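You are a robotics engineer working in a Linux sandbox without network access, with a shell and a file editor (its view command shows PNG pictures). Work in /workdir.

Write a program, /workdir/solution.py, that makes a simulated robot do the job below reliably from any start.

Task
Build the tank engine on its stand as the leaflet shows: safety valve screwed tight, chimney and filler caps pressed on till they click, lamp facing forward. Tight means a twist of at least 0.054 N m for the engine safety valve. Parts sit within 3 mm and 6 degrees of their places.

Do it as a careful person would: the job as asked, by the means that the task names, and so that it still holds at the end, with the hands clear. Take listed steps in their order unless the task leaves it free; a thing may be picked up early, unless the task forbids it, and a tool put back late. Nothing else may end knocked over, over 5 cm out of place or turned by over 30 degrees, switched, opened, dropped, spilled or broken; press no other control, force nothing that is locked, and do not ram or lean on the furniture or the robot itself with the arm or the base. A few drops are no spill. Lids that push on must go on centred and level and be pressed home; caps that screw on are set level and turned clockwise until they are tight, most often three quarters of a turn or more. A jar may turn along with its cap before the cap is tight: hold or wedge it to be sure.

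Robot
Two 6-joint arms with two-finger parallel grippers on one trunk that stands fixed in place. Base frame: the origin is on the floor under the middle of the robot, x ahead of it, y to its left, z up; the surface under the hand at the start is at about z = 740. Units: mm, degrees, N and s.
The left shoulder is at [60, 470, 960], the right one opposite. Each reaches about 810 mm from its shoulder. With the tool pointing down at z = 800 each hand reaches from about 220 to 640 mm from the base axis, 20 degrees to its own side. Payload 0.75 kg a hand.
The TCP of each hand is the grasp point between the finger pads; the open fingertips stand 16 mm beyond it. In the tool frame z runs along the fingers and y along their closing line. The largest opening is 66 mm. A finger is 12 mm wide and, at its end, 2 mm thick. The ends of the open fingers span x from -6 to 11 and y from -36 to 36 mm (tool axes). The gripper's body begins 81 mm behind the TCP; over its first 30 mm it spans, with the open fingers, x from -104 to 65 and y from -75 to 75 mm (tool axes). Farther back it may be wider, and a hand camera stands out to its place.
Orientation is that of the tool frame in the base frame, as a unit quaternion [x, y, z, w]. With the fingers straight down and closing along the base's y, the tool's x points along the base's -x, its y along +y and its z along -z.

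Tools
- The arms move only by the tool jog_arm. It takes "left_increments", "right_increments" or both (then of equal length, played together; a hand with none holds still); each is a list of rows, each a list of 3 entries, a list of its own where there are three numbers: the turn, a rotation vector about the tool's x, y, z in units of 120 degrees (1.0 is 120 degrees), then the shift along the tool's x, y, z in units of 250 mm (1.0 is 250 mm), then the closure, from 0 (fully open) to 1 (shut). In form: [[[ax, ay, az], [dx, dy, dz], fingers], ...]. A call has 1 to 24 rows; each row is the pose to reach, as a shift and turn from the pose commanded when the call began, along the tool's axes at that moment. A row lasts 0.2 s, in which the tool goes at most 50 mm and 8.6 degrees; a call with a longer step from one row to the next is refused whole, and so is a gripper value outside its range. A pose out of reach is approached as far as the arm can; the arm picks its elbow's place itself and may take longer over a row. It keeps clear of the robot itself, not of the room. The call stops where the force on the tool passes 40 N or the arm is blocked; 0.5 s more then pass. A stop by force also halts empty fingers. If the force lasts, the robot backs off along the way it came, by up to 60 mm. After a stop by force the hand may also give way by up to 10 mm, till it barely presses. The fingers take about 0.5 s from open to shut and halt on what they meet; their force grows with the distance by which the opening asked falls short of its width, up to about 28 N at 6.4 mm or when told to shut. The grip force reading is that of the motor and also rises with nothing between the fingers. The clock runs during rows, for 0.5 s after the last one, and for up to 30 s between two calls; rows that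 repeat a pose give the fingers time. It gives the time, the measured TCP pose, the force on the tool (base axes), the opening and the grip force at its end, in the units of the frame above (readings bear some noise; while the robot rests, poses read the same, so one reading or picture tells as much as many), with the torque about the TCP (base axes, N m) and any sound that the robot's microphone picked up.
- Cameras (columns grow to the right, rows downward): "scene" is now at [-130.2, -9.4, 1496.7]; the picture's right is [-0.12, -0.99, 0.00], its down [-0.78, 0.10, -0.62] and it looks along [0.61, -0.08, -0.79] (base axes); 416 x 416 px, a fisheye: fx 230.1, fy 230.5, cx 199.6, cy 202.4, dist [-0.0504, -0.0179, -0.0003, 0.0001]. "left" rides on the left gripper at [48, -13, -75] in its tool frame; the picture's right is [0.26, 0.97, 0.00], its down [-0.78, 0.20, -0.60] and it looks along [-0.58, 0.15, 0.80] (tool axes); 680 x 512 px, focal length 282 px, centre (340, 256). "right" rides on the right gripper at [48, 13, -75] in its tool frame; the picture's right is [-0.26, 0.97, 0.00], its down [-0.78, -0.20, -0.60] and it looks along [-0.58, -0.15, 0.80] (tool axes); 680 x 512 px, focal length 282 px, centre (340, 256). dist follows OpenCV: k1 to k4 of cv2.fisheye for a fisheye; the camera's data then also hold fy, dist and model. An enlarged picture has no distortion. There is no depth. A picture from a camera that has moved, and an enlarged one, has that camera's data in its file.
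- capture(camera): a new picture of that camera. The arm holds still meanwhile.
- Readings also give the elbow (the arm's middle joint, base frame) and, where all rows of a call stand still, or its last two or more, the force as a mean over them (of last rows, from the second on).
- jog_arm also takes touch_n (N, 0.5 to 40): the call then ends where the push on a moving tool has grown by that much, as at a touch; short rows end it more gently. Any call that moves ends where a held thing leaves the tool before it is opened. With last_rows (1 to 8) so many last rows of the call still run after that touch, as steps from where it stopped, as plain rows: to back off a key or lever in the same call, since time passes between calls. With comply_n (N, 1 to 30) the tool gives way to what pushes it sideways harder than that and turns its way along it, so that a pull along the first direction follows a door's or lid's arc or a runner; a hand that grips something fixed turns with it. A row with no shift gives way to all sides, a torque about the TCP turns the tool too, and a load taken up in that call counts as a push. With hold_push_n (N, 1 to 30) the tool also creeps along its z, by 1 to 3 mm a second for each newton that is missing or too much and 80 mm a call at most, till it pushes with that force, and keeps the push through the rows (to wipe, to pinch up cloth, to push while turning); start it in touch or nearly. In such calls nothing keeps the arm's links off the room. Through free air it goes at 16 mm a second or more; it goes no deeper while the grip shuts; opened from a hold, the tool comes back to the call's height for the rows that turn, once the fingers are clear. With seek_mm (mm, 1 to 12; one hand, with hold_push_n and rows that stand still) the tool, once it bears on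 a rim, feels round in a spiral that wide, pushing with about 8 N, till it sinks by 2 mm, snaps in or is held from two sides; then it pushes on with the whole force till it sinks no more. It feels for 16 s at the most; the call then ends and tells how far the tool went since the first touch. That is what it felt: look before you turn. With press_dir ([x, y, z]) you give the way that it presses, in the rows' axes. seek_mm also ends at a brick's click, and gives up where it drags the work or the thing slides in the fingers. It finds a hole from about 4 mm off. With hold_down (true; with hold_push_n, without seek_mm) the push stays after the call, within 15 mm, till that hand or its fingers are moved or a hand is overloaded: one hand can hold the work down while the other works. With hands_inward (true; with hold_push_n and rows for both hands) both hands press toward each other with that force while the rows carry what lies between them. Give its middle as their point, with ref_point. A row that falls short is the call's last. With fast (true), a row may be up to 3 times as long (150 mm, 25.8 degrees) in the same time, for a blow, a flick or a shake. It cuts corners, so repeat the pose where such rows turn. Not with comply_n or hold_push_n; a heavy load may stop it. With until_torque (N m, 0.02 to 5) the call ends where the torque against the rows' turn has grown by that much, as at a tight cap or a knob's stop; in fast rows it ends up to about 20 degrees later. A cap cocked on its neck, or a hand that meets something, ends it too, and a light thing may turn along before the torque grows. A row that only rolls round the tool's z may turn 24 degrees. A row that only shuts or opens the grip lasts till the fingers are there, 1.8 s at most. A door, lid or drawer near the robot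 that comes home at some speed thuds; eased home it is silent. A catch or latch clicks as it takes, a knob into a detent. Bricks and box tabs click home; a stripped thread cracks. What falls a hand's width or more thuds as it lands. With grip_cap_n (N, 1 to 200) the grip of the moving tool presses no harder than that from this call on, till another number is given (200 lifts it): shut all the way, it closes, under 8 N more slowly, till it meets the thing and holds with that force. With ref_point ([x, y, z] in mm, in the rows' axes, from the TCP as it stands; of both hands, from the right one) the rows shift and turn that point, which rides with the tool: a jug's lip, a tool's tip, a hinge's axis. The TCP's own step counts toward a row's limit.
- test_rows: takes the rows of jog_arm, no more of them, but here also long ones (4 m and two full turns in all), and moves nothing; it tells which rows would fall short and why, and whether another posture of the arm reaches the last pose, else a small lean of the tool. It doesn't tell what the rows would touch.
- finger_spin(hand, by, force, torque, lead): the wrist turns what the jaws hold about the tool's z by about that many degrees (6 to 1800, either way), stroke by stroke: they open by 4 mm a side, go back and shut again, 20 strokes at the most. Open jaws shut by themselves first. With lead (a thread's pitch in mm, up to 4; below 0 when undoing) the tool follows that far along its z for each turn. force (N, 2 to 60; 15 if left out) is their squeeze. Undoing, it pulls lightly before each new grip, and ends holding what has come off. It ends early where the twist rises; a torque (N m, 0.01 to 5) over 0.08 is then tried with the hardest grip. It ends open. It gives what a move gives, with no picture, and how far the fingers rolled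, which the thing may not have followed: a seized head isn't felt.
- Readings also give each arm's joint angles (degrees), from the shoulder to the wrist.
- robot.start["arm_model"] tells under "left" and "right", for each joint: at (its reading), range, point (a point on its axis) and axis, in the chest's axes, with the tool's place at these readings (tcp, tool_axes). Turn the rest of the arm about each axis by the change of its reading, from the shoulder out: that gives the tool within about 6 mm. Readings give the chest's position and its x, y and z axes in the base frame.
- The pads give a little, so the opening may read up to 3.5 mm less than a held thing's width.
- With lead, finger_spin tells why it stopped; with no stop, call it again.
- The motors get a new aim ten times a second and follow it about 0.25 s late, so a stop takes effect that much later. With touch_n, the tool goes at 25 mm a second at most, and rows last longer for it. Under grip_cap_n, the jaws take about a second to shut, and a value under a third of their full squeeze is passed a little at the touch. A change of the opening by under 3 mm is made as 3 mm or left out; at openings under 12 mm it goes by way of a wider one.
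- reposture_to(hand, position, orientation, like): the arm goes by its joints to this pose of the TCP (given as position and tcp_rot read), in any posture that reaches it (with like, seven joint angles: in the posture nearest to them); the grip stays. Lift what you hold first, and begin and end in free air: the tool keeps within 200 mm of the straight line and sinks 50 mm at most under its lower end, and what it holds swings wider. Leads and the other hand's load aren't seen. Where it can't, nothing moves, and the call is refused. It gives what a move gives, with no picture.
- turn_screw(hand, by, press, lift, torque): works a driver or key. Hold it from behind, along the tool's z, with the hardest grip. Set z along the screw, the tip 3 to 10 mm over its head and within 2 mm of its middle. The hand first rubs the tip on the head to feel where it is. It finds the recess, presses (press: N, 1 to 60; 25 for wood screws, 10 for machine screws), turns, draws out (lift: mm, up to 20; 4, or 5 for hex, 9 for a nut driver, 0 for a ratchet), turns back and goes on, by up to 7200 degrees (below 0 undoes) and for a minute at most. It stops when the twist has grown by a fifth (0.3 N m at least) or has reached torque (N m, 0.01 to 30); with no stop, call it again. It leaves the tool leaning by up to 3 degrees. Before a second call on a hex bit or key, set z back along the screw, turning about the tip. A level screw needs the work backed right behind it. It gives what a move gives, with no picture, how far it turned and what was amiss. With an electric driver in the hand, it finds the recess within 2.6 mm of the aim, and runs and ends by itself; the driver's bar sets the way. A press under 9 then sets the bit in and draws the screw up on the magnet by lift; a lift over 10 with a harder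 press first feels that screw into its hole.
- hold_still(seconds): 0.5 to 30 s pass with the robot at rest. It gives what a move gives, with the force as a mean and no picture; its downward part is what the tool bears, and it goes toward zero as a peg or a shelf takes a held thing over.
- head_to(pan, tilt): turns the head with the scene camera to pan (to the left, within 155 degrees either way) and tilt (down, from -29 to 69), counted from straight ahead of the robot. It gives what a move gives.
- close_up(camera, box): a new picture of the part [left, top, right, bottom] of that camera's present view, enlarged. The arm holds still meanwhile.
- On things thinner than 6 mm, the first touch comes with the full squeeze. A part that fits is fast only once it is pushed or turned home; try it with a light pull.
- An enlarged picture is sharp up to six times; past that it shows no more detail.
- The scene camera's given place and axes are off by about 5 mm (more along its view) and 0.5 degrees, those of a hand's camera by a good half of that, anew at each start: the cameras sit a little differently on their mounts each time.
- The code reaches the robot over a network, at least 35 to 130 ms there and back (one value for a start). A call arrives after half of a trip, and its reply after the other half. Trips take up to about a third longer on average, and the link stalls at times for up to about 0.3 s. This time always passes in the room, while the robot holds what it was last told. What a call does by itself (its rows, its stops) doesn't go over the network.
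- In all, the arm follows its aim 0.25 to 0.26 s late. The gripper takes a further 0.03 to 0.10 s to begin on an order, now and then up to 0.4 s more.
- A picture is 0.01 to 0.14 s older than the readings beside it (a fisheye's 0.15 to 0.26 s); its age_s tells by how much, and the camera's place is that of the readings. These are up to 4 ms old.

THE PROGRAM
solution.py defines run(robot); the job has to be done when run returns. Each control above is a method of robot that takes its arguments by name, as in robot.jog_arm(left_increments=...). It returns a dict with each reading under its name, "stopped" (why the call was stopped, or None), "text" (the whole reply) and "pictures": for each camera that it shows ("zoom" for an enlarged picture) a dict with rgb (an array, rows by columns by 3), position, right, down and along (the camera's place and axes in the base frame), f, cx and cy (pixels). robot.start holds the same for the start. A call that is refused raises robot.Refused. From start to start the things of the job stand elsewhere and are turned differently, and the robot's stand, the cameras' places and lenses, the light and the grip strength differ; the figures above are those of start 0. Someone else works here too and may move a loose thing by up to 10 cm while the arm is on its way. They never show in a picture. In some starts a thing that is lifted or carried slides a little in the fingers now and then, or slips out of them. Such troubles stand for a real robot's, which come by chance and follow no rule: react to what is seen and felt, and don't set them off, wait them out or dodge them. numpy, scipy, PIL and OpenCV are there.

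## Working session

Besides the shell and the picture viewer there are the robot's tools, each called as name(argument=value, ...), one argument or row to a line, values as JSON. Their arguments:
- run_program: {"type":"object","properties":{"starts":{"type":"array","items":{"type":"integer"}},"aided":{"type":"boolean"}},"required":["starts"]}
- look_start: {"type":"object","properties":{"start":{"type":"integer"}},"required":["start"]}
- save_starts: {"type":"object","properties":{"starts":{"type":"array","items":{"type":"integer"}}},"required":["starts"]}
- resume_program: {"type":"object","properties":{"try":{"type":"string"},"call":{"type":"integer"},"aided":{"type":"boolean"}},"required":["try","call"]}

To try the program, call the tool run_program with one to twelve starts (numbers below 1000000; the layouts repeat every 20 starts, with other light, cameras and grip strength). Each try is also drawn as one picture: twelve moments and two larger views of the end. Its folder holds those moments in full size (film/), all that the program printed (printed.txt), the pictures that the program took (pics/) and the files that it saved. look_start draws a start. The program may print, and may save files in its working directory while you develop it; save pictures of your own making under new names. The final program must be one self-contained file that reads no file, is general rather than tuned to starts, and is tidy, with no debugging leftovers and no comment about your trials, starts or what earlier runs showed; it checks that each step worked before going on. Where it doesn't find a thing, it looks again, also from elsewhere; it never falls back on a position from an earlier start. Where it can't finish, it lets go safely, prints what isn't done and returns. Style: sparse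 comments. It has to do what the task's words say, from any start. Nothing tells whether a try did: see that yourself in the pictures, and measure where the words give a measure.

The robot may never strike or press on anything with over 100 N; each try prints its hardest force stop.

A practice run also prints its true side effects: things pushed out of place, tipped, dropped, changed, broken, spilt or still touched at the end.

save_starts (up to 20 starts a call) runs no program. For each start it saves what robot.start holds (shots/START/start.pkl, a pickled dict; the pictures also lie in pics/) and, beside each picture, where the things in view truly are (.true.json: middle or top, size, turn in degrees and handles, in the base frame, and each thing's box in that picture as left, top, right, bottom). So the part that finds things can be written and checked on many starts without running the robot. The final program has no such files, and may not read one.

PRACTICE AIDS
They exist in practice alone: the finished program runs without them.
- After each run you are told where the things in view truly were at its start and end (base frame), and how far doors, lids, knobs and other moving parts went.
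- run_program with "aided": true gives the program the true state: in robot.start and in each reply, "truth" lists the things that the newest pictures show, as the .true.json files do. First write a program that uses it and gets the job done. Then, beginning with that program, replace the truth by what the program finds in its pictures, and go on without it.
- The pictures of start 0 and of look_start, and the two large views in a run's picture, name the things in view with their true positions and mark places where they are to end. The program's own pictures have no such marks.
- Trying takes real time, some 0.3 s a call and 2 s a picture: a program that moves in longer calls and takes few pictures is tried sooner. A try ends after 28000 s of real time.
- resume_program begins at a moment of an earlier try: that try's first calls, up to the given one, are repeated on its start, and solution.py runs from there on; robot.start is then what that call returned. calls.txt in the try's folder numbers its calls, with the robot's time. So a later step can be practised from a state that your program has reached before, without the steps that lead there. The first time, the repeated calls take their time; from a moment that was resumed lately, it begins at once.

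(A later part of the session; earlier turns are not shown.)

```bash
cd /workdir; wc -l src/*.py dev/*.py; cat src/a_base.py src/b_shape.py
```

```text
   140 src/a_base.py
   152 src/b_shape.py
   199 src/c_models.py
   306 src/d_vision.py
   328 src/e_search.py
   262 src/f_arm.py
   285 src/g_scene.py
   241 src/h_plan.py
   262 src/i_build.py
    46 dev/b8.py
    57 dev/bundle.py
    33 dev/colour.py
    25 dev/deadband.py
    36 dev/det.py
    57 dev/dv.py
    66 dev/exp.py
    25 dev/farcap.py
    16 dev/fing.py
    25 dev/fric.py
    21 dev/gmm.py
    75 dev/hook.py
    21 dev/init8.py
    21 dev/init8b.py
    39 dev/kin0.py
    15 dev/lampyaw.py
    11 dev/lk.py
    15 dev/mstat.py
     6 dev/pics.py
    41 dev/plan.py
     9 dev/plan2.py
     9 dev/plot.py
    46 dev/reg.py
    17 dev/replay.py
    10 dev/setnum.py
    72 dev/sfm.py
    16 dev/sheet.py
     8 dev/show.py
     8 dev/t.py
    19 dev/view0.py
    19 dev/why.py
  3059 total
"""Builds the model tank engine on its stand, in the order of its leaflet."""
import re
from collections import namedtuple
from functools import cache

import cv2
import numpy as np
from scipy.linalg import block_diag
from scipy.spatial import ConvexHull
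from scipy.spatial.transform import Rotation

HANDS = ("left", "right")
UP = np.array([0.0, 0.0, 1.0])
RANDOM = np.random.default_rng(1)


# ---------------------------------------------------------------- frames

def rot(vector):
    """Rotation matrix (or a stack of them) of a rotation vector in degrees."""
    vector = np.array(vector, float)
    return Rotation.from_rotvec(vector.reshape(-1, 3), degrees=True).as_matrix().reshape(vector.shape + (3,))


def rotvec(matrix):
    return Rotation.from_matrix(matrix).as_rotvec(degrees=True)


def about(axis, angle):
    return rot(np.multiply.outer(angle, np.eye(3)["xyz".index(axis)]))


def frame(R=np.eye(3), p=(0, 0, 0)):
    R, p = np.asarray(R, float), np.asarray(p, float)
    T = np.zeros(np.broadcast_shapes(R.shape[:-2], p.shape[:-1]) + (4, 4))
    T[..., :3, :3], T[..., :3, 3], T[..., 3, 3] = R, p, 1
    return T


def shift(x, y=None, z=None):
    return frame(p=x if y is None else (x, y, z))


def inv(T):
    R = np.swapaxes(T[..., :3, :3], -1, -2)
    return frame(R, -(R @ T[..., :3, 3:])[..., 0])


def apply(T, points):
    return np.asarray(points, float) @ T[:3, :3].T + T[:3, 3]


def unit(v):
    return v / np.maximum(norm(v), 1e-12)[..., None]


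def norm(v):
    return np.sqrt(np.sum(np.square(v), -1))


def angle(a, b):
    return np.degrees(np.arccos(np.clip(np.sum(unit(a) * unit(b), -1), -1, 1)))


def swing(a, b):
    """The smallest rotation that takes direction a to b."""
    axis = np.cross(a, b)
    if norm(axis) < 1e-9:
        axis = np.cross(a, np.eye(3)[np.argmin(np.abs(a))])
    return rot(unit(axis) * angle(a, b))


def turned(T, R, point):
    return frame(R, point - R @ point) @ T


def heading(T):
    return np.degrees(np.arctan2(T[1, 0], T[0, 0]))


# ---------------------------------------------------------------- arm kinematics

SHOULDER = {"left": np.array([60, 470, 960.1]), "right": np.array([60, -470, 960.1])}
MIRROR = {"left": np.array([-1, 1, 1, -1, 1, -1]), "right": np.ones(6)}
ELBOW_OFFSET, LINK, WRIST = 59.5, 300.0, 199.7
UPPER_ARM = np.hypot(ELBOW_OFFSET, LINK)
BEND = np.degrees(np.arctan2(ELBOW_OFFSET, LINK))
Q_LOW = np.array([-120, -60, 26, -150, 14, -170])
Q_HIGH = np.array([120, 69, 155, 150, 121, 170])
DOWN = np.diag([-1.0, 1.0, -1.0])


def chain(hand, q):
    """Tool pose, joint axes and points on them."""
    q = np.asarray(q, float)
    R = np.broadcast_to(np.eye(3), q.shape[:-1] + (3, 3))
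    p = np.broadcast_to(SHOULDER[hand], q.shape[:-1] + (3,))
    links = {1: (ELBOW_OFFSET, 0, LINK), 2: (0, 0, LINK), 5: (0, 0, WRIST)}
    axes, points = [], []
    for j, axis in enumerate("zyyzyz"):
        axes.append(R[..., "xyz".index(axis)])
        points.append(p)
        R = R @ about(axis, q[..., j])
        p = p + R @ np.array(links.get(j, (0, 0, 0)), float)
    return frame(R, p), np.stack(axes, -2), np.stack(points, -2)


def forward(hand, q):
    return chain(hand, q)[0]


def jacobian(hand, q, point=(0, 0, 0)):
    """Shift (mm) of a point of the tool, and its turn (degrees), for a degree of each joint."""
    T, axes, points = chain(hand, q)
    return np.vstack([np.radians(np.cross(axes, apply(T, point) - points)).T, axes.T])


def joints_for(hand, T):
    """Joint angles for a tool pose, elbow up; out of reach the elbow is straight."""
    w = T[..., :3, 3] - WRIST * T[..., :3, 2] - SHOULDER[hand]
    q1 = np.degrees(np.arctan2(w[..., 1], w[..., 0]))
    bend = np.arccos(np.clip((np.sum(w * w, -1) - UPPER_ARM ** 2 - LINK ** 2) / (2 * UPPER_ARM * LINK), -1, 1))
    lean = np.arctan2(np.hypot(w[..., 0], w[..., 1]), w[..., 2])
    q2 = np.degrees(lean - np.arctan2(LINK * np.sin(bend), UPPER_ARM + LINK * np.cos(bend))) - BEND
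    q3 = np.degrees(bend) + BEND
    M = np.swapaxes(about("z", q1) @ about("y", q2 + q3), -1, -2) @ T[..., :3, :3]
    q4 = np.arctan2(M[..., 1, 2], M[..., 0, 2])
    q5 = np.arccos(np.clip(M[..., 2, 2], -1, 1))
    q6 = np.arctan2(M[..., 2, 1], -M[..., 2, 0])
    return np.stack([q1, q2, q3, np.degrees(q4), np.degrees(q5), np.degrees(q6)], -1)


def joint_room(q):
    """Degrees to the nearest end of the comfortable joint range."""
    return np.minimum(q - Q_LOW, Q_HIGH - q).min(-1)


def camera_mount(hand):
    side = 1 if hand == "right" else -1
    return frame(about("z", 15 * side) @ about("y", -36.65) @ about("z", 90), (48.2, 13.0 * side, -74.6 - 0.5 * side))
from a_base import *


# ---------------------------------------------------------------- shapes made of convex pieces

def box(x0, x1, y0, y1, z0, z1):
    return np.array([(x, y, z) for x in (x0, x1) for y in (y0, y1) for z in (z0, z1)], float)


def lathe(profile, at=(0, 0, 0), axis="z", sides=28):
    """Corners of a body of revolution; the profile lists (radius, place along the axis)."""
    a = 2 * np.pi * np.arange(sides) / sides
    grow = 1 + (np.pi / sides) ** 2 / 6 if sides > 8 else 1
    p = np.array([(grow * r * np.cos(t), grow * r * np.sin(t), h) for r, h in profile for t in (a if r else [0])])
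    return np.roll(p, {"z": 0, "x": 1, "y": 2}[axis], 1) + at


def prism(outline, lo, hi, axis="y"):
    """Corners of an outline drawn out along an axis."""
    return np.array([np.insert(np.array(p, float), "xyz".index(axis), h) for p in outline for h in (lo, hi)])


class Shape:
    """A union of convex pieces, each given by its corners and its paint."""

    def __init__(self, pieces, bevel=0.0):
        self.corners = np.vstack([corners for corners, _ in pieces])
        self.paints, self.bevel = np.array([paint for _, paint in pieces]), bevel
        self.planes, self.balls, self.triangles = [], [], []
        ends, sides, owner, first = [], [], [], 0
        for k, (corners, _) in enumerate(pieces):
            hull = ConvexHull(corners)
            normals = hull.equations[:, :3]
            self.planes.append(np.unique(hull.equations.round(5) + 0.0, axis=0))
            middle = (corners.min(0) + corners.max(0)) / 2
            self.balls.append(np.r_[middle, norm(corners - middle).max()])
            self.triangles.append((corners[hull.simplices], normals))
            for c in range(3):
                other = hull.neighbors[:, c]
                keep = (other > np.arange(len(other))) & (np.sum(normals * normals[other], 1) < 0.99999)
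                ends.append(np.delete(hull.simplices[keep], c, 1) + first)
                sides.append(np.stack([normals[keep], normals[other[keep]]], 1))
                owner.append(np.full(keep.sum(), k))
            first += len(corners)
        self.balls, self.first_corner = np.array(self.balls), np.cumsum([0] + [len(corners) for corners, _ in pieces[:-1]])
        faces = [len(planes) for planes in self.planes]
        self.first_face = np.cumsum(faces) - faces
        self.face_paints, self.face_normals = np.repeat(self.paints, faces), np.vstack(self.planes)[:, :3]
        self.low, self.high = self.corners.min(0), self.corners.max(0)
        self.middle = (self.low + self.high) / 2
        self.radius = norm(self.corners - self.middle).max()
        ends, sides, owner = np.vstack(ends), np.vstack(sides), np.concatenate(owner)
        count = np.ceil(norm(self.corners[ends[:, 0]] - self.corners[ends[:, 1]]) / 12).astype(int)
        edge = np.repeat(np.arange(len(ends)), count)
        nth = np.arange(len(edge)) - np.repeat(np.cumsum(count) - count, count)
        self.ends, self.sides, self.owner = ends[edge], sides[edge], owner[edge]
        self.span = np.stack([nth, nth + 1], 1) / count[edge, None]
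        self.sharp = np.sum(self.sides[:, 0] * self.sides[:, 1], 1) < 0.6
        a, b = self.corners[self.ends[:, 0]], self.corners[self.ends[:, 1]]
        self.segments = a[:, None] + (b - a)[:, None] * self.span[:, :, None]
        self.inset = -bevel * self.sides.sum(1) * (self.sharp & (norm(b - a) > 6))[:, None]
        self._skins = {}

    def depth(self, points, within=1e3):
        """Distance of points from the shape, below 0 inside; never too large."""
        out = np.full(len(points), float(within))
        for planes, ball in zip(self.planes, self.balls):
            near = np.flatnonzero(np.sum((points - ball[:3]) ** 2, 1) < (ball[3] + within) ** 2)
            if len(near):
                out[near] = np.minimum(out[near], (planes[:, :3] @ points[near].T + planes[:, 3:]).max(0))
        return out

    def cast(self, eye, points):
        """How far along the rays from eye to points (1 at the point) the shape is met, and the face met."""
        rays = points - eye
        hit, face = np.full(len(points), np.inf), np.full(len(points), -1)
        to = self.balls[:, :3] - eye
        along = to @ unit(rays).T
        near = np.sum(to * to, 1)[:, None] - np.maximum(along, 0) ** 2 < self.balls[:, 3:] ** 2
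        for k in np.flatnonzero(near.any(1)):
            i = np.flatnonzero(near[k])
            planes = self.planes[k]
            gap = planes[:, :3] @ eye + planes[:, 3]
            closing = -(planes[:, :3] / np.abs(gap + 1e-9)[:, None]) @ rays[i].T
            front = np.flatnonzero(gap > 0)
            if len(front):
                last = closing[front].argmin(0)
                rate = closing[front[last], np.arange(len(i))]
                good = (rate > np.maximum(-closing[gap <= 0].min(0), 1 / hit[i]))
                hit[i[good]], face[i[good]] = 1 / rate[good], self.first_face[k] + front[last[good]]
        return hit, face

    def skin(self, count):
        """About so many even points of the outside, with their normals, pieces and the area of each."""
        if count not in self._skins:
            corners = np.vstack([t for t, _ in self.triangles])
            normals = np.vstack([n for _, n in self.triangles])
            piece = np.concatenate([np.full(len(n), k) for k, (_, n) in enumerate(self.triangles)])
            area = np.cumsum(norm(np.cross(corners[:, 1] - corners[:, 0], corners[:, 2] - corners[:, 0])) / 2)
            k = np.arange(count) + 0.5
            i = np.searchsorted(area, k / count * area[-1])
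            u = (k[:, None] * [0.7548777, 0.5698403]) % 1
            u = np.where(u.sum(1, keepdims=True) > 1, 1 - u, u)
            p = corners[i, 0] + np.einsum("nk,nkj->nj", u, corners[i, 1:] - corners[i, :1])
            out = self.depth(p + 0.05 * normals[i], 1) > 0
            self._skins[count] = p[out], normals[i][out], piece[i][out], area[-1] / count
        return self._skins[count]


class Body:
    """Anything with a pose: a part, a tool or a camera. It rides on its carrier, if it has one."""

    def __init__(self, kind, shape, local, carrier=None):
        self.kind, self.shape, self.local, self.carrier = kind, shape, local, carrier
        self.rivals, self.sights = [], []

    @property
    def T(self):
        return self.carrier.T @ self.local if self.carrier else self.local

    @T.setter
    def T(self, T):
        self.local = inv(self.carrier.T) @ T if self.carrier else T

    @property
    def middle(self):
        return apply(self.T, self.shape.middle) if self.shape else self.T[:3, 3]

    def at(self, T):
        return Body(self.kind, self.shape, T)

    def rides_on(self, other):
        return self is other or (self.carrier is not None and self.carrier.rides_on(other))


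def first_hit(eye, points, bodies):
    """How far along the rays from eye to points a body is met, and its paint there."""
    hit, paint = np.full(len(points), np.inf), np.full(len(points), -1)
    rays = unit(points - eye)
    for body in bodies:
        to = body.middle - eye
        i = np.flatnonzero(to @ to - np.maximum(rays @ to, 0) ** 2 < body.shape.radius ** 2)
        if len(i):
            back = inv(body.T)
            t, face = body.shape.cast(apply(back, eye), apply(back, points[i]))
            nearer = t < hit[i]
            hit[i[nearer]], paint[i[nearer]] = t[nearer], body.shape.face_paints[face[nearer]]
    return hit, paint


def in_sight(eye, points, bodies, slack=0.4):
    return first_hit(eye, points, bodies)[0] > 1 - slack / norm(points - eye)
```

```bash
cd /workdir; cat src/c_models.py
```

```text
from b_shape import *


# ---------------------------------------------------------------- the kit: x forward, y left, z up from a part's foot

WOOD, BOARD, SLATE, PAPER, YELLOW, GREEN, BLACK, RED, BLUE, BRASS, COPPER, STEEL, WHITE, CREAM, SPOKES, COAL, DIM = range(17)
SIDES = (1, -1)
FOOTPLATE_PINS = [(111.0, 0), (88.0, 0), (70.0, 0), (47.0, 0), (-42.0, 0), (91.0, 36.0), (75.0, 36.0), (-77.5, 0)] + [
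    (x, s * y) for s in SIDES for x, y in ((33.0, 34.5), (-32.0, 34.5), (-77.5, 35.0), (-110.5, 18.0))]


def holes(radius, *places):
    return [(lathe([(radius, -0.1), (radius, 0)], (x, y, 0), sides=16), DIM) for x, y in places]


def bench():
    pieces = [(box(-380.0, 380.0, -110.0, 200.0, -9.0, 0), BOARD), (box(-140.0, 140.0, -42.0, 42.0, 0, 8.0), SLATE),
              (lathe([(10.0, 0), (10.0, 8.8)], (90.0, -80.0, 0)), WOOD)]
    for s in SIDES:
        pieces += [(box(-112.0, 112.0, s * 23.0, s * 28.7, 8.0, 16.0), STEEL),
                   (box(s * 112.0, s * 124.0, -15.0, 15.0, 8.0, 33.8) + [2, 0, 0], WOOD)]
        for x, way in ((45.0, 1), (45.0, -1), (-45.0, 1), (-45.0, -1)):
            wedge = [(x + way * 6.8, 16.0), (x + way * 21.0, 16.0), (x + way * 21.0, 24.0), (x + way * 17.8, 24.0)]
            pieces.append((prism(wedge, s * 22.8, s * 28.9), YELLOW))
    for x in (230.0, 315.0):
        for y in (119.0, 171.0):
            pieces.append((box(x - 21.0, x + 21.0, y - 3.0, y + 3.0, 0, 3.0), WOOD))
            for s in SIDES:
                wedge = [(x + s * 6.8, 3.0), (x + s * 21.0, 3.0), (x + s * 21.0, 11.1), (x + s * 17.8, 11.1)]
                pieces.append((prism(wedge, y - 3.0, y + 3.0), WOOD))
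    return pieces


def table():
    return [(box(-625, 625, -560, 240, -39, -9), WOOD)]


def leaflet():
    return [(prism([(0, 0), (150, 274), (210, 0)], -210.5, 210.5), PAPER)]


def wheelset():
    pieces = [(lathe([(3.5, -20.0), (3.5, 20.0)], axis="y", sides=12), STEEL)]
    for s in SIDES:
        pieces += [(lathe([(21.0, s * 20.0), (21.0, s * 21.3)], axis="y", sides=36), STEEL),
                   (lathe([(19.0, s * 21.3), (19.0, s * 28.4)], axis="y", sides=36), STEEL),
                   (lathe([(15.9, s * 28.4), (15.9, s * 28.4 + s / 5)], axis="y"), SPOKES)]
    return pieces


def chassis():
    pieces = [(box(36.0, 120.0, -46.0, 46.0, -2.8, 0), BLACK), (box(-120.0, -26.0, -46.0, 46.0, -2.8, 0), BLACK)]
    for s in SIDES:
        y = s * 16.0, s * 19.0
        pieces += [(box(-26.0, 36.0, s * 16.0, s * 46.0, -2.8, 0), BLACK),
                   (box(s * 116.0, s * 120.0, -45.0, 45.0, -27.0, -2.8), RED),
                   (lathe([(3.9, s * 120.0), (3.9, s * 127.0)], (0, 0, -15.0), "x", 12), BLACK),
                   (lathe([(9.0, s * 127.0), (9.0, s * 128.5)], (0, 0, -15.0), "x", 20), STEEL),
                   (box(-51, 47, *y, -22.5, -2.8), BLACK), (box(-43, 39, *y, -35, -22.5), BLACK),
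                   (lathe([(8.5, 72.2), (8.5, 99.7)], (0, s * 32.0, -17.0), "x", 16), GREEN)]
        pieces += [(prism([(slot, -2.8), (e * 116.0, -2.8), (e * 116.0, -24), (e * 71, -35.0), (slot, -35.0)], *y), BLACK)
                   for e, slot in ((1, 47), (-1, -51))]
    return pieces + [(lathe([(2.5, 0), (2.5, 5.3), (1.4, 7.1)], (x, y, 0), sides=12), STEEL) for x, y in FOOTPLATE_PINS]


def toolbox():
    return [(box(-15.0, 15.0, -7.5, 7.5, 0, 15.6), RED), (box(-15.5, 15.5, -8.0, 8.0, 15.6, 17.6), BLACK)] + holes(3.2, (8, 0), (-8, 0))


def tank():
    badge = lathe([(1, -10.7), (1, 10.7)], axis="y", sides=20) * [9.7, 1, 6.0] + [0, 0, 14.8]
    return [(box(-52.5, 52.5, -10.5, 10.5, 0, 29.0), GREEN), (badge, RED),
            (lathe([(3.85, 29.0), (3.85, 34.4), (3.1, 36.0)], (40.0, 0, 0), sides=16), BRASS)] + holes(3.2, (32.5, 0), (-32.5, 0))


def lamp():
    return [(lathe([(7.0, 0), (7.0, 19.0)], sides=20), WHITE), (lathe([(7.0, 19.0), (4.0, 22.0)], sides=20), WHITE),
            (lathe([(4.0, 22.0), (4.0, 25.0)], sides=16), WHITE),
            (lathe([(5.0, 4.8), (5.0, 8.0)], (0, 0, 13.0), "x", 20), BRASS),
            (lathe([(3.7, 8.0), (2.2, 8.8), (0, 9.2)], (0, 0, 13.0), "x", 12), BRASS)] + holes(3.2, (0, 0))


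def smokebox():
    return [(box(-17.5, 17.5, -18.0, 18.0, 0, 8.0), BLACK), (box(-17.5, 17.5, -16.0, 16.0, 8.0, 20), BLACK),
            (lathe([(24.0, -18.0), (24.0, 18.0)], (0, 0, 36.0), "x", 36), BLACK),
            (lathe([(19.7, 18.0), (19.7, 19.8), (8, 22.2)], (0, 0, 36.0), "x"), BLACK),
            (box(21, 23.2, -1.0, 1.0, 36.0, 45.0), STEEL),
            (lathe([(12.0, 55), (12.0, 61.0)], sides=24), BLACK),
            (lathe([(4.8, 61.0), (4.8, 69.2), (3.8, 71.0)], sides=16), COPPER)]


def boiler():
    pieces = [(lathe([(21.0, -57.0), (21.0, 57.0)], (0, 0, 36.0), "x", 36), GREEN),
              (box(36.0, 52.0, -15.0, 15.0, 0, 22), BLACK), (box(-56.9, -33.0, -15.0, 15.0, 0, 22), BLACK),
              (lathe([(11.0, 52), (11.0, 58.0)], (37.0, 0, 0), sides=24), GREEN),
              (lathe([(4.0, 58.0), (4.0, 65.2), (2.9, 67.0)], (37.0, 0, 0), sides=16), COPPER),
              (lathe([(13.0, 51), (13.0, 58.0)], (3.0, 0, 0), sides=24), GREEN),
              (lathe([(6.5, 58.0), (6.5, 65.2), (5.4, 67.0)], (3.0, 0, 0), sides=16), COPPER),
              (lathe([(8.0, 55), (8.0, 65.5)], (-33.0, 0, 0), sides=20), COPPER)]
    return pieces + [(lathe([(21.3, x - 1.6), (21.3, x + 1.6)], (0, 0, 36.0), "x", 36), BRASS)
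                     for x in (-54.5, -16.5, 19.5, 54.5)]


def valve():
    return [(lathe([(2.9, -6.8), (3.5, -6.0), (3.5, 0)], sides=16), BRASS),
            (lathe([(8.66, 0), (8.66, 5.0)], sides=6), BRASS),
            (lathe([(6.5, 5.0), (8.0, 7.0), (8.0, 21.0), (6.7, 22.2)], sides=24), BRASS),
            (lathe([(5.5, 22.2), (5.5, 23.8)], sides=16), STEEL)]


def sand_dome():
    return [(lathe([(10.95, 0), (10.95, 0.8), (10.4, 3.0)]), GREEN),
            (lathe([(10.4, 3.0), (10.4, 13.0), (9.65, 15.6), (7.4, 18.1), (4.0, 19.7)]), GREEN),
            (lathe([(4.0, 19.7), (4.0, 21.7), (0, 22.6)], sides=16), BRASS)] + holes(4.7, (0, 0))


def steam_dome():
    return [(lathe([(13.4, 0), (13.4, 0.5), (12.45, 3.0)]), BRASS),
            (lathe([(12.45, 3.0), (12.45, 17.0), (11.85, 21.0), (9.2, 24.2), (4.7, 26.3), (0, 27.0)]), BRASS)] + holes(7.2, (0, 0))


def bunker():
    return [(box(-9.25, 9.25, -30.0, 30.0, 0, 36.0), GREEN), (box(-8, 8, -29, 29, 36.0, 39.5), COAL)] + holes(3.2, (0, 18), (0, -18))


def gas_tank():
    return [(lathe([(12.0, 0), (12.75, 0.8), (12.75, 38.0), (8.5, 43.0)]), BLUE),
            (lathe([(2.8, 43.0), (2.8, 48.9)], sides=12), BLUE)] + holes(3.2, (0, 0))


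def cab():
    pieces = []
    for s in SIDES:
        y = s * 41.5, s * 44.0
        pieces += [(box(s * 20.0, s * 22.5, -44.0, 44.0, 0, 84.0), GREEN), (box(-20.0, 20.0, *y, 0, 41.8), GREEN),
                   (box(-20.0, 20.0, *y, 76.0, 84.0), GREEN), (box(-20.0, 20.0, s * 28.0, s * 41.5, 0, 5.2), BLACK),
                   (box(-14.5, 14.5, s * 41.5, s * 45.0, 41.8, 42.8), BRASS),
                   (box(s * 19.9, s * 20.0, -41.5, 41.5, 0, 80), DIM), (box(-20.0, 20.0, s * 41.4, s * 41.5, 0, 41.8), DIM)]
        for e in SIDES:
            pieces += [(box(e * 14.5, e * 20.0, *y, 41.8, 76.0), GREEN),
                       (lathe([(10.1, s * 19.6), (10.1, s * 22.9)], (0, e * 27.0, 66.0), "x", 20), BRASS)]
    return pieces


def roof():
    arch = [(y, 6.2 + 1.3 + 7.2 * (1 - (y / 48.0) ** 2)) for y in np.linspace(-48.0, 48.0, 11)]
    return [(prism(arch + [(-48.0, 6.2), (48.0, 6.2)], -26.5, 26.5, "x"), CREAM),
            (box(-8.9, 8.9, -8.9, 8.9, 14, 24.8), BLACK), (box(-18, 18, -40, 40, 0, 6.2), BLACK)]


def cap():
    return [(lathe([(7.5, 0), (7.5, 10.4), (6.5, 12.2)], sides=24), BRASS),
            (lathe([(6.5, 12.2), (6.5, 12.2 + 1 / 8)], sides=24), BRASS)] + holes(4.6, (0, 0))


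def chimney():
    return [(lathe([(12.0, 0), (12.0, 0.7), (7.75, 6.6)]), BLACK), (lathe([(7.75, 6.6), (7.75, 37.8)], sides=24), BLACK),
            (lathe([(7.75, 37.8), (10.8, 42.6), (10.8, 45.5)]), COPPER), (lathe([(8.95, 45.5), (8.95, 48.0)]), COPPER)]


def finger():
    """The finger on the tool's +y side, shut."""
    blade = np.vstack([box(-2.2, 7.8, 0.05, 1.45, 17.0, 17.0), box(-23.8, 20.1, 6.0, 29.5, -45.5, -45.5)])
    base = [(-23.8, -45.5), (20.1, -45.5), (19.0, -57.5), (19.0, -80), (-6.1, -80), (-25.1, -53.5)]
    return [(blade, BLACK), (lathe([(8.8, 6.7), (8.8, 25.3)], (18.5, 0, -49.8), "y", 24), BLACK),
            (prism(base, 6.3, 25.3), BLACK)]


def palm():
    return [(box(-27, 37, -77.5, 77.5, -108, -77), BLACK), (box(35, 72, -30, 30, -100, -63.5), BLACK),
            (prism([(-25, -108), (-25, -135), (-68, -147), (-108, -128), (-98, -102)], -28, 28), BLACK),
            (box(-34, 34, -34, 34, -235, -108), BLACK)]


def shroud():
    """More than all that a hand may hide."""
    return [(np.vstack([box(-20, 25, -50, 50, 30, 30), box(-45, 85, -95, 95, -150, -60)]), BLACK),
            (box(-130, 50, -50, 50, -250, -80), BLACK)]


def limb():
    return [(lathe([(50, -45), (50, LINK + 45)], sides=8), BLACK)]


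MODELS = {"wheelset": wheelset, "chassis": chassis, "toolbox": toolbox, "tank": tank, "lamp": lamp,
          "smokebox": smokebox, "boiler": boiler, "valve": valve, "sand dome": sand_dome, "steam dome": steam_dome,
          "bunker": bunker, "gas tank": gas_tank, "cab": cab, "roof": roof, "cap": cap, "chimney": chimney,
          "bench": bench, "table": table, "leaflet": leaflet, "finger": finger, "palm": palm,
          "shroud": shroud, "limb": limb}
SHAPES = {kind: Shape(model(), 0 if kind == "finger" else 0.15) for kind, model in MODELS.items()}
SHAPES["board"], SHAPES["fixtures"] = Shape(bench()[:1]), Shape(bench()[1:])
SHAPES["other finger"] = Shape([(corners * [1, -1, 1], paint) for corners, paint in finger()])

# Large and telling parts come first: what they explain can't be taken for a small one.
KIT = {"chassis": 1, "cab": 1, "boiler": 1, "tank": 2, "roof": 1, "smokebox": 1, "bunker": 1, "gas tank": 1, "wheelset": 2,
       "chimney": 1, "steam dome": 1, "toolbox": 1, "sand dome": 1, "valve": 1, "lamp": 1, "cap": 2}
WEIGHTS = {"chassis": 0.68, "boiler": 0.4, "smokebox": 0.3, "wheelset": 0.14, "cab": 0.15, "tank": 0.1, "bunker": 0.1, "gas tank": 0.08}
ROUND = ("gas tank", "chimney", "steam dome", "sand dome", "valve", "cap")
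TWO_WAY = ("toolbox", "bunker", "cab", "roof")
```

```bash
cd /workdir; cat src/f_arm.py
```

```text
from e_search import *


# ---------------------------------------------------------------- an arm: what it reads, where it truly is, how to move it

OPEN, RUN = 66.0, 14
# Spreads of what makes the readings untrue: the shoulder's pose, the joints' zeros, the tool's mount and a local rest.
ERRORS = np.r_[[7] * 3, [0.6] * 3, 0.7, 1, 1, 2.5, 2.5, 2.5, [1.5] * 3, [0.5] * 3, [0.35] * 3, [0.1] * 3]
SAG, PLAY = np.array([0, 0.15, 0.09, 0, 0, 0]), np.array([0.14, 0.6, 0.4, 0.12, 0.22, 0.15])
PLAY_UNDER_LOAD = np.array([0, 0.06, 0, 0, 0, 0])
NEGLIGIBLE, RUN_UP = np.array([0.04, 0.06, 0.08, 0.15, 0.12, 0.2]), np.array([0.35, 0.5, 0.5, 0.4, 0.4, 0.5])
STIFFNESS = np.array([240, 240, 240, 120, 120, 120])
ELBOW_PACE = (20, 35, 50, 65), (0.8, 2, 5, 20)


class Setback(Exception):
    """A step that didn't work out and may be tried again."""


def six(v):
    return frame(rot(v[..., 3:]), v[..., :3])


def offsets(hand, q, side, payload):
    """How far the joints' commands have to run ahead: by their sag and, on the side that they move to, their friction."""
    T, axes, points = chain(hand, q)

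    def torques(mass, at, last=5):
        return 9.81e-3 * mass * np.sum(axes * np.cross(at[..., None, :] - points, UP), -1) * (np.arange(6) <= last)

    own = (torques(1.2, points[..., 1:3, :].mean(-2), 1) + torques(1, points[..., 2:4, :].mean(-2), 2)
           + torques(1, points[..., 3, :] + 80 * T[..., :3, 2]))
    return SAG * own + np.degrees(torques(payload, T[..., :3, 3]) / STIFFNESS) + side * (PLAY + PLAY_UNDER_LOAD * np.abs(own))


def between(a, b, count):
    return a + np.multiply.outer(np.arange(1, count + 1) / count, b - a)


def straight(A, B, count):
    change = between(np.zeros(6), np.r_[B[:3, 3] - A[:3, 3], rotvec(B[:3, :3] @ A[:3, :3].T)], count)
    return frame(rot(change[:, 3:]) @ A[:3, :3], A[:3, 3] + change[:, :3])


def pose_of(picture):
    axes = np.array([picture[name] for name in ("right", "down", "along")]).T
    return frame(Rotation.from_matrix(axes).as_matrix(), picture["position"])


def view_of(picture, camera, screens=()):
    return View(picture["rgb"], picture["f"], (picture["cx"], picture["cy"]), camera, screens)


class Arm:
    """Poses are true ones, in the frame of the bench as seen; joint angles are as read."""

    def __init__(self, robot, hand):
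        self.robot, self.hand = robot, hand
        self.tool = Body("palm", SHAPES["palm"], np.eye(4))
        self.camera, self.camera_fits = Camera(camera_mount(hand), self.tool), []
        self.fingers = [Body("finger", SHAPES[name], np.eye(4), self.tool) for name in ("finger", "other finger")]
        self.errors, self.spread = np.zeros(len(ERRORS)), np.diag(ERRORS ** 2)
        self.opening, self.load, self.q, self.picture, self.clicked = OPEN, None, None, None, False
        self.read(robot.start)
        self.command, self.intent, self.side, self.trim = forward(hand, self.q), self.q, np.ones(6), np.zeros(6)
        self.in_step = False

    def read(self, reply):
        hand = self.hand
        q = np.array(reply[hand + "_joint angles"])[[0, 1, 3, 4, 5, 6]] * MIRROR[hand]
        T, J, weights = forward(hand, q), jacobian(hand, q), np.array([1.5, 1.5, 1.5, 0.3, 0.3, 0.3])
        rest = np.r_[reply[hand + "_position"] - T[:3, 3],
                     rotvec(Rotation.from_quat(reply[hand + "_tcp_rot"]).as_matrix() @ T[:3, :3].T)]
        q += np.linalg.solve(np.eye(6) + J.T * weights @ J, J.T * weights @ rest)
        if self.q is not None:
            kept = np.r_[np.ones(18), np.full(6, np.exp(-norm(q - self.q) / 25))]
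            self.errors *= kept
            self.spread = self.spread * np.outer(kept, kept) + np.diag((1 - kept ** 2) * ERRORS ** 2)
        self.reply, self.q, self.width = reply, q, reply[hand + "_width"]
        self.clicked |= bool(re.search("heard.*(snap|click)", reply.get("text", "")))
        self.tool.T = self.pose(q)
        for finger, side in zip(self.fingers, SIDES):
            finger.local = shift(0, side * self.width / 2, 0)

    def call(self, control, **arguments):
        try:
            self.read(getattr(self.robot, control)(**arguments))
        except self.robot.Refused as refusal:
            raise Setback(f"the {self.hand} arm refused: {refusal}") from None

    def ends(self, errors):
        base = shift(SHOULDER[self.hand]) @ six(errors[..., :6]) @ shift(-SHOULDER[self.hand])
        return base, six(errors[..., 12:18] + errors[..., 18:])

    def pose(self, q, errors=None):
        errors = self.errors if errors is None else errors
        base, mount = self.ends(errors)
        return base @ forward(self.hand, q + errors[..., 6:12]) @ mount

    def joints(self, T):
        base, mount = self.ends(self.errors)
        return joints_for(self.hand, inv(base) @ T @ inv(mount)) - self.errors[6:12]

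    def sensitivity(self):
        here = self.tool.at(self.pose(self.q))
        return np.array([offset(self.tool.at(T), here.T) for T in self.pose(self.q, self.errors + np.eye(24) / 100)]).T * 100

    def doubt(self):
        H = self.sensitivity()
        return H @ self.spread @ H.T

    def learn(self, spread):
        """Takes the tool's pose, as just fitted to a picture with that covariance, into the errors."""
        H, seen = self.sensitivity(), self.tool.at(self.tool.T)
        before = H @ self.spread @ H.T
        gain = self.spread @ H.T @ np.linalg.inv(before)
        for _ in range(2):
            self.errors += gain @ offset(seen, self.pose(self.q))
        self.spread -= gain @ (before - spread) @ gain.T
        self.tool.T = self.pose(self.q)

    def within_reach(self, T, reach=603):
        """Poses drawn in, level, as far as the wrist needs."""
        base, mount = self.ends(self.errors)
        wrist = (inv(base) @ T @ inv(mount) @ [0, 0, -WRIST, 1])[..., :3] - SHOULDER[self.hand]
        excess = norm(wrist[..., :2]) - np.sqrt(np.maximum(reach ** 2 - wrist[..., 2] ** 2, 0))
        return frame(p=-unit(wrist * [1, 1, 0]) * np.maximum(excess, 0)[..., None]) @ T

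    def jog(self, poses, **options):
        """Commands poses, a row each; more rows where the elbow is nearly straight, as its friction reads as a force there."""
        poses = np.vstack([self.command[None], poses])
        elbow = joints_for(self.hand, poses)[:, 2]
        counts = np.abs(np.diff(elbow)) // np.interp(np.minimum(elbow[:-1], elbow[1:]), *ELBOW_PACE) + 1
        poses = np.vstack([straight(A, B, int(count)) for A, B, count in zip(poses, poses[1:], counts)])
        for chunk in np.array_split(poses, -(-len(poses) // 24)):
            rows = [[(rotvec(D[:3, :3]) / 120).tolist(), (D[:3, 3] / 250).tolist(), 1 - self.opening / OPEN]
                    for D in inv(self.command) @ chunk]
            self.call("jog_arm", **{self.hand + "_increments": rows}, **options)
            self.command = chunk[-1]
            if self.reply["stopped"] or "out of reach" in self.reply["text"]:
                self.command, self.intent, self.in_step = forward(self.hand, self.q), self.q, False
                raise Setback(f"the {self.hand} arm stopped: {self.reply['stopped'] or 'out of reach'}")

    @property
    def payload(self):
        return WEIGHTS.get(self.load.kind, 0.02) if self.load else 0

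    def follow(self, path, pace=45.0):
        """Runs along a fine path of joint angles at so many mm a row."""
        held, side = [self.intent], [self.side]
        for q in path:
            side.append(np.where((q - held[-1]) * side[-1] < -NEGLIGIBLE, -side[-1], side[-1]))
            held.append(np.where((q - held[-1]) * side[-1] > 0, q, held[-1]))
        held, side = np.array(held), np.array(side)
        self.trim *= np.exp(-(norm(held[-1] - held[0]) / 30) ** 2)
        aims = held + self.trim + offsets(self.hand, held, side, self.payload)
        aims[0] = joints_for(self.hand, self.command)
        steps = forward(self.hand, aims)
        steps = inv(steps[:-1]) @ steps[1:]
        travel = norm(np.diff(forward(self.hand, held)[:, :3, 3], axis=0))
        rows = np.max([norm(steps[:, :3, 3]) / 44, norm(rotvec(steps[:, :3, :3])) / 7.8, travel / pace], 0)
        rows = np.r_[0, np.cumsum(rows + 1e-6)]
        marks = np.r_[between(0, max(rows[-1] - max(0.3, min(4.5 / pace, 0.7)), 0.5 * rows[-1]), int(rows[-1]) + 1), rows[-1], rows[-1]]
        self.intent, self.side = held[-1], side[-1]
        self.jog(forward(self.hand, np.stack([np.interp(marks, rows, column) for column in aims.T], 1)))

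    def line(self, *poses):
        """The joint path of straight moves through poses."""
        path, last = [], self.pose(self.intent)
        for T in poses:
            count = int(max(norm(T[:3, 3] - last[:3, 3]), norm(rotvec(T[:3, :3] @ last[:3, :3].T))) / 1.5) + 3
            path.append(self.joints(self.within_reach(straight(last, T, count))))
            last = T
        return np.vstack(path)

    def move(self, *poses, **options):
        self.follow(self.line(*poses), **options)

    def slide(self, step, pace=4.0):
        """Shifts the command without turning it; small turns come in jumps."""
        count = int(np.clip(round(norm(step) / pace), 1, 20))
        self.jog(frame(p=np.vstack([between(np.zeros(3), step, count), step])) @ self.command)
        self.intent = self.q

    def short_of(self, T, point):
        return apply(T, point) - apply(self.tool.T, point)

    def creep(self, T, point, way):
        """Goes on along a way till a point of the tool is where a pose has it; returns what is left of the way.

        It steers only a little, as a joint that had to turn back would stick."""
        step = self.short_of(T, point)
        along, aside = max(step @ way, 0), step - (step @ way) * way
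        self.slide(along * way + unit(aside) * min(norm(aside), 0.12 * along))
        return self.short_of(T, point) @ way

    def settle(self, T, way, points, tolerance):
        """Comes to a pose with each joint turning as it will further along a way; then again, trimmed by what it missed,
        till points of the tool lie within a tolerance across that way."""
        q = self.joints(T)
        onward = q - self.joints(self.within_reach(shift(-RUN * way) @ T))
        start = q - np.where(np.abs(onward) > 0.08, np.sign(onward), self.side) * np.maximum(np.abs(onward), RUN_UP)
        for attempt in range(4):
            self.follow(between(self.intent, start, 12), pace=15)
            self.follow(between(start, q, 12), pace=7)
            miss = self.short_of(T, points)
            if miss.mean(0) @ way > 7:
                self.follow(between(q, start, 12), pace=15)
                raise Setback("something is in the hand's way")
            if attempt == 3 or norm(np.cross(miss, way)).max() < tolerance * (1 + attempt / 3):
                return
            self.trim += (0.6 if attempt else 0.85) * (q - self.q)

    def press(self, way, point):
        """Leans on what a point of the tool touches, harder and harder till it clicks; then eases off without rising."""
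        J = np.degrees(jacobian(self.hand, self.q, point)[:3])
        give, before, force = J / STIFFNESS @ J.T @ way / 1000, self.tool.T, 0
        while not self.clicked and force < 45 and norm(self.reply[self.hand + "_force"]) < 35:
            step = 7 if force == 0 else 3
            self.slide(step * give)
            force += step
        if force:
            self.slide((2 - force) * give - UP * max(self.short_of(before, point)[2], 0))

    def grip(self, opening, **options):
        self.opening = float(np.clip(opening, 0, OPEN))
        self.jog(np.array([self.command] * 2), **options)

    def get_in_step(self):
        """Commands the present posture anew, in free air, after which the commanded pose is known."""
        q = self.q + offsets(self.hand, self.q, 0, self.payload)
        self.command = forward(self.hand, q)
        self.call("reposture_to", hand=self.hand, position=self.command[:3, 3].tolist(),
                  orientation=Rotation.from_matrix(self.command[:3, :3]).as_quat().tolist(),
                  like=np.insert(q * MIRROR[self.hand], 2, 0).tolist())
        self.intent, self.trim, self.in_step = self.q, np.zeros(6), True

    def view(self):
        self.picture = self.robot.capture(camera=self.hand)["pictures"][self.hand]
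        return view_of(self.picture, self.camera, self.fingers)

    def close_up(self, view, body, margin=12):
        """An enlarged view of a body in the last picture, or that picture where the body is large in it."""
        uv = view.project(apply(body.T, hull_corners(body.shape)))
        size = max(1.25 * np.ptp(uv, axis=0).max() + 2 * margin, 100)
        if size > 330:
            return view
        corner = np.clip((uv.min(0) + uv.max(0) - size) / 2, 0, view.size - size)
        zoom = self.robot.close_up(camera=self.hand, box=np.r_[corner, corner + size].astype(int).tolist())["pictures"]["zoom"]
        camera = Camera(frame((inv(pose_of(self.picture)) @ pose_of(zoom))[:3, :3]), view.camera)
        camera.balance = view.camera.balance
        return view_of(zoom, camera, view.screens)

    def find_fingers(self, view):
        """Fits the camera's place on the tool to the fingers in a view of it."""
        camera, given = Camera(self.camera.local), camera_mount(self.hand)
        fit([View(view.levels[0], view.f, view.centre, camera)], [finger.at(finger.local) for finger in self.fingers],
            {camera: leeway(2.4, 0.3)}, (), (5, 2.5, 1.2, 0.8), homes={camera: given})
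        self.camera_fits.append(offset(camera, given))
        camera.local = given
        nudge(camera, np.median(self.camera_fits, 0))
        self.camera.local = camera.local
```

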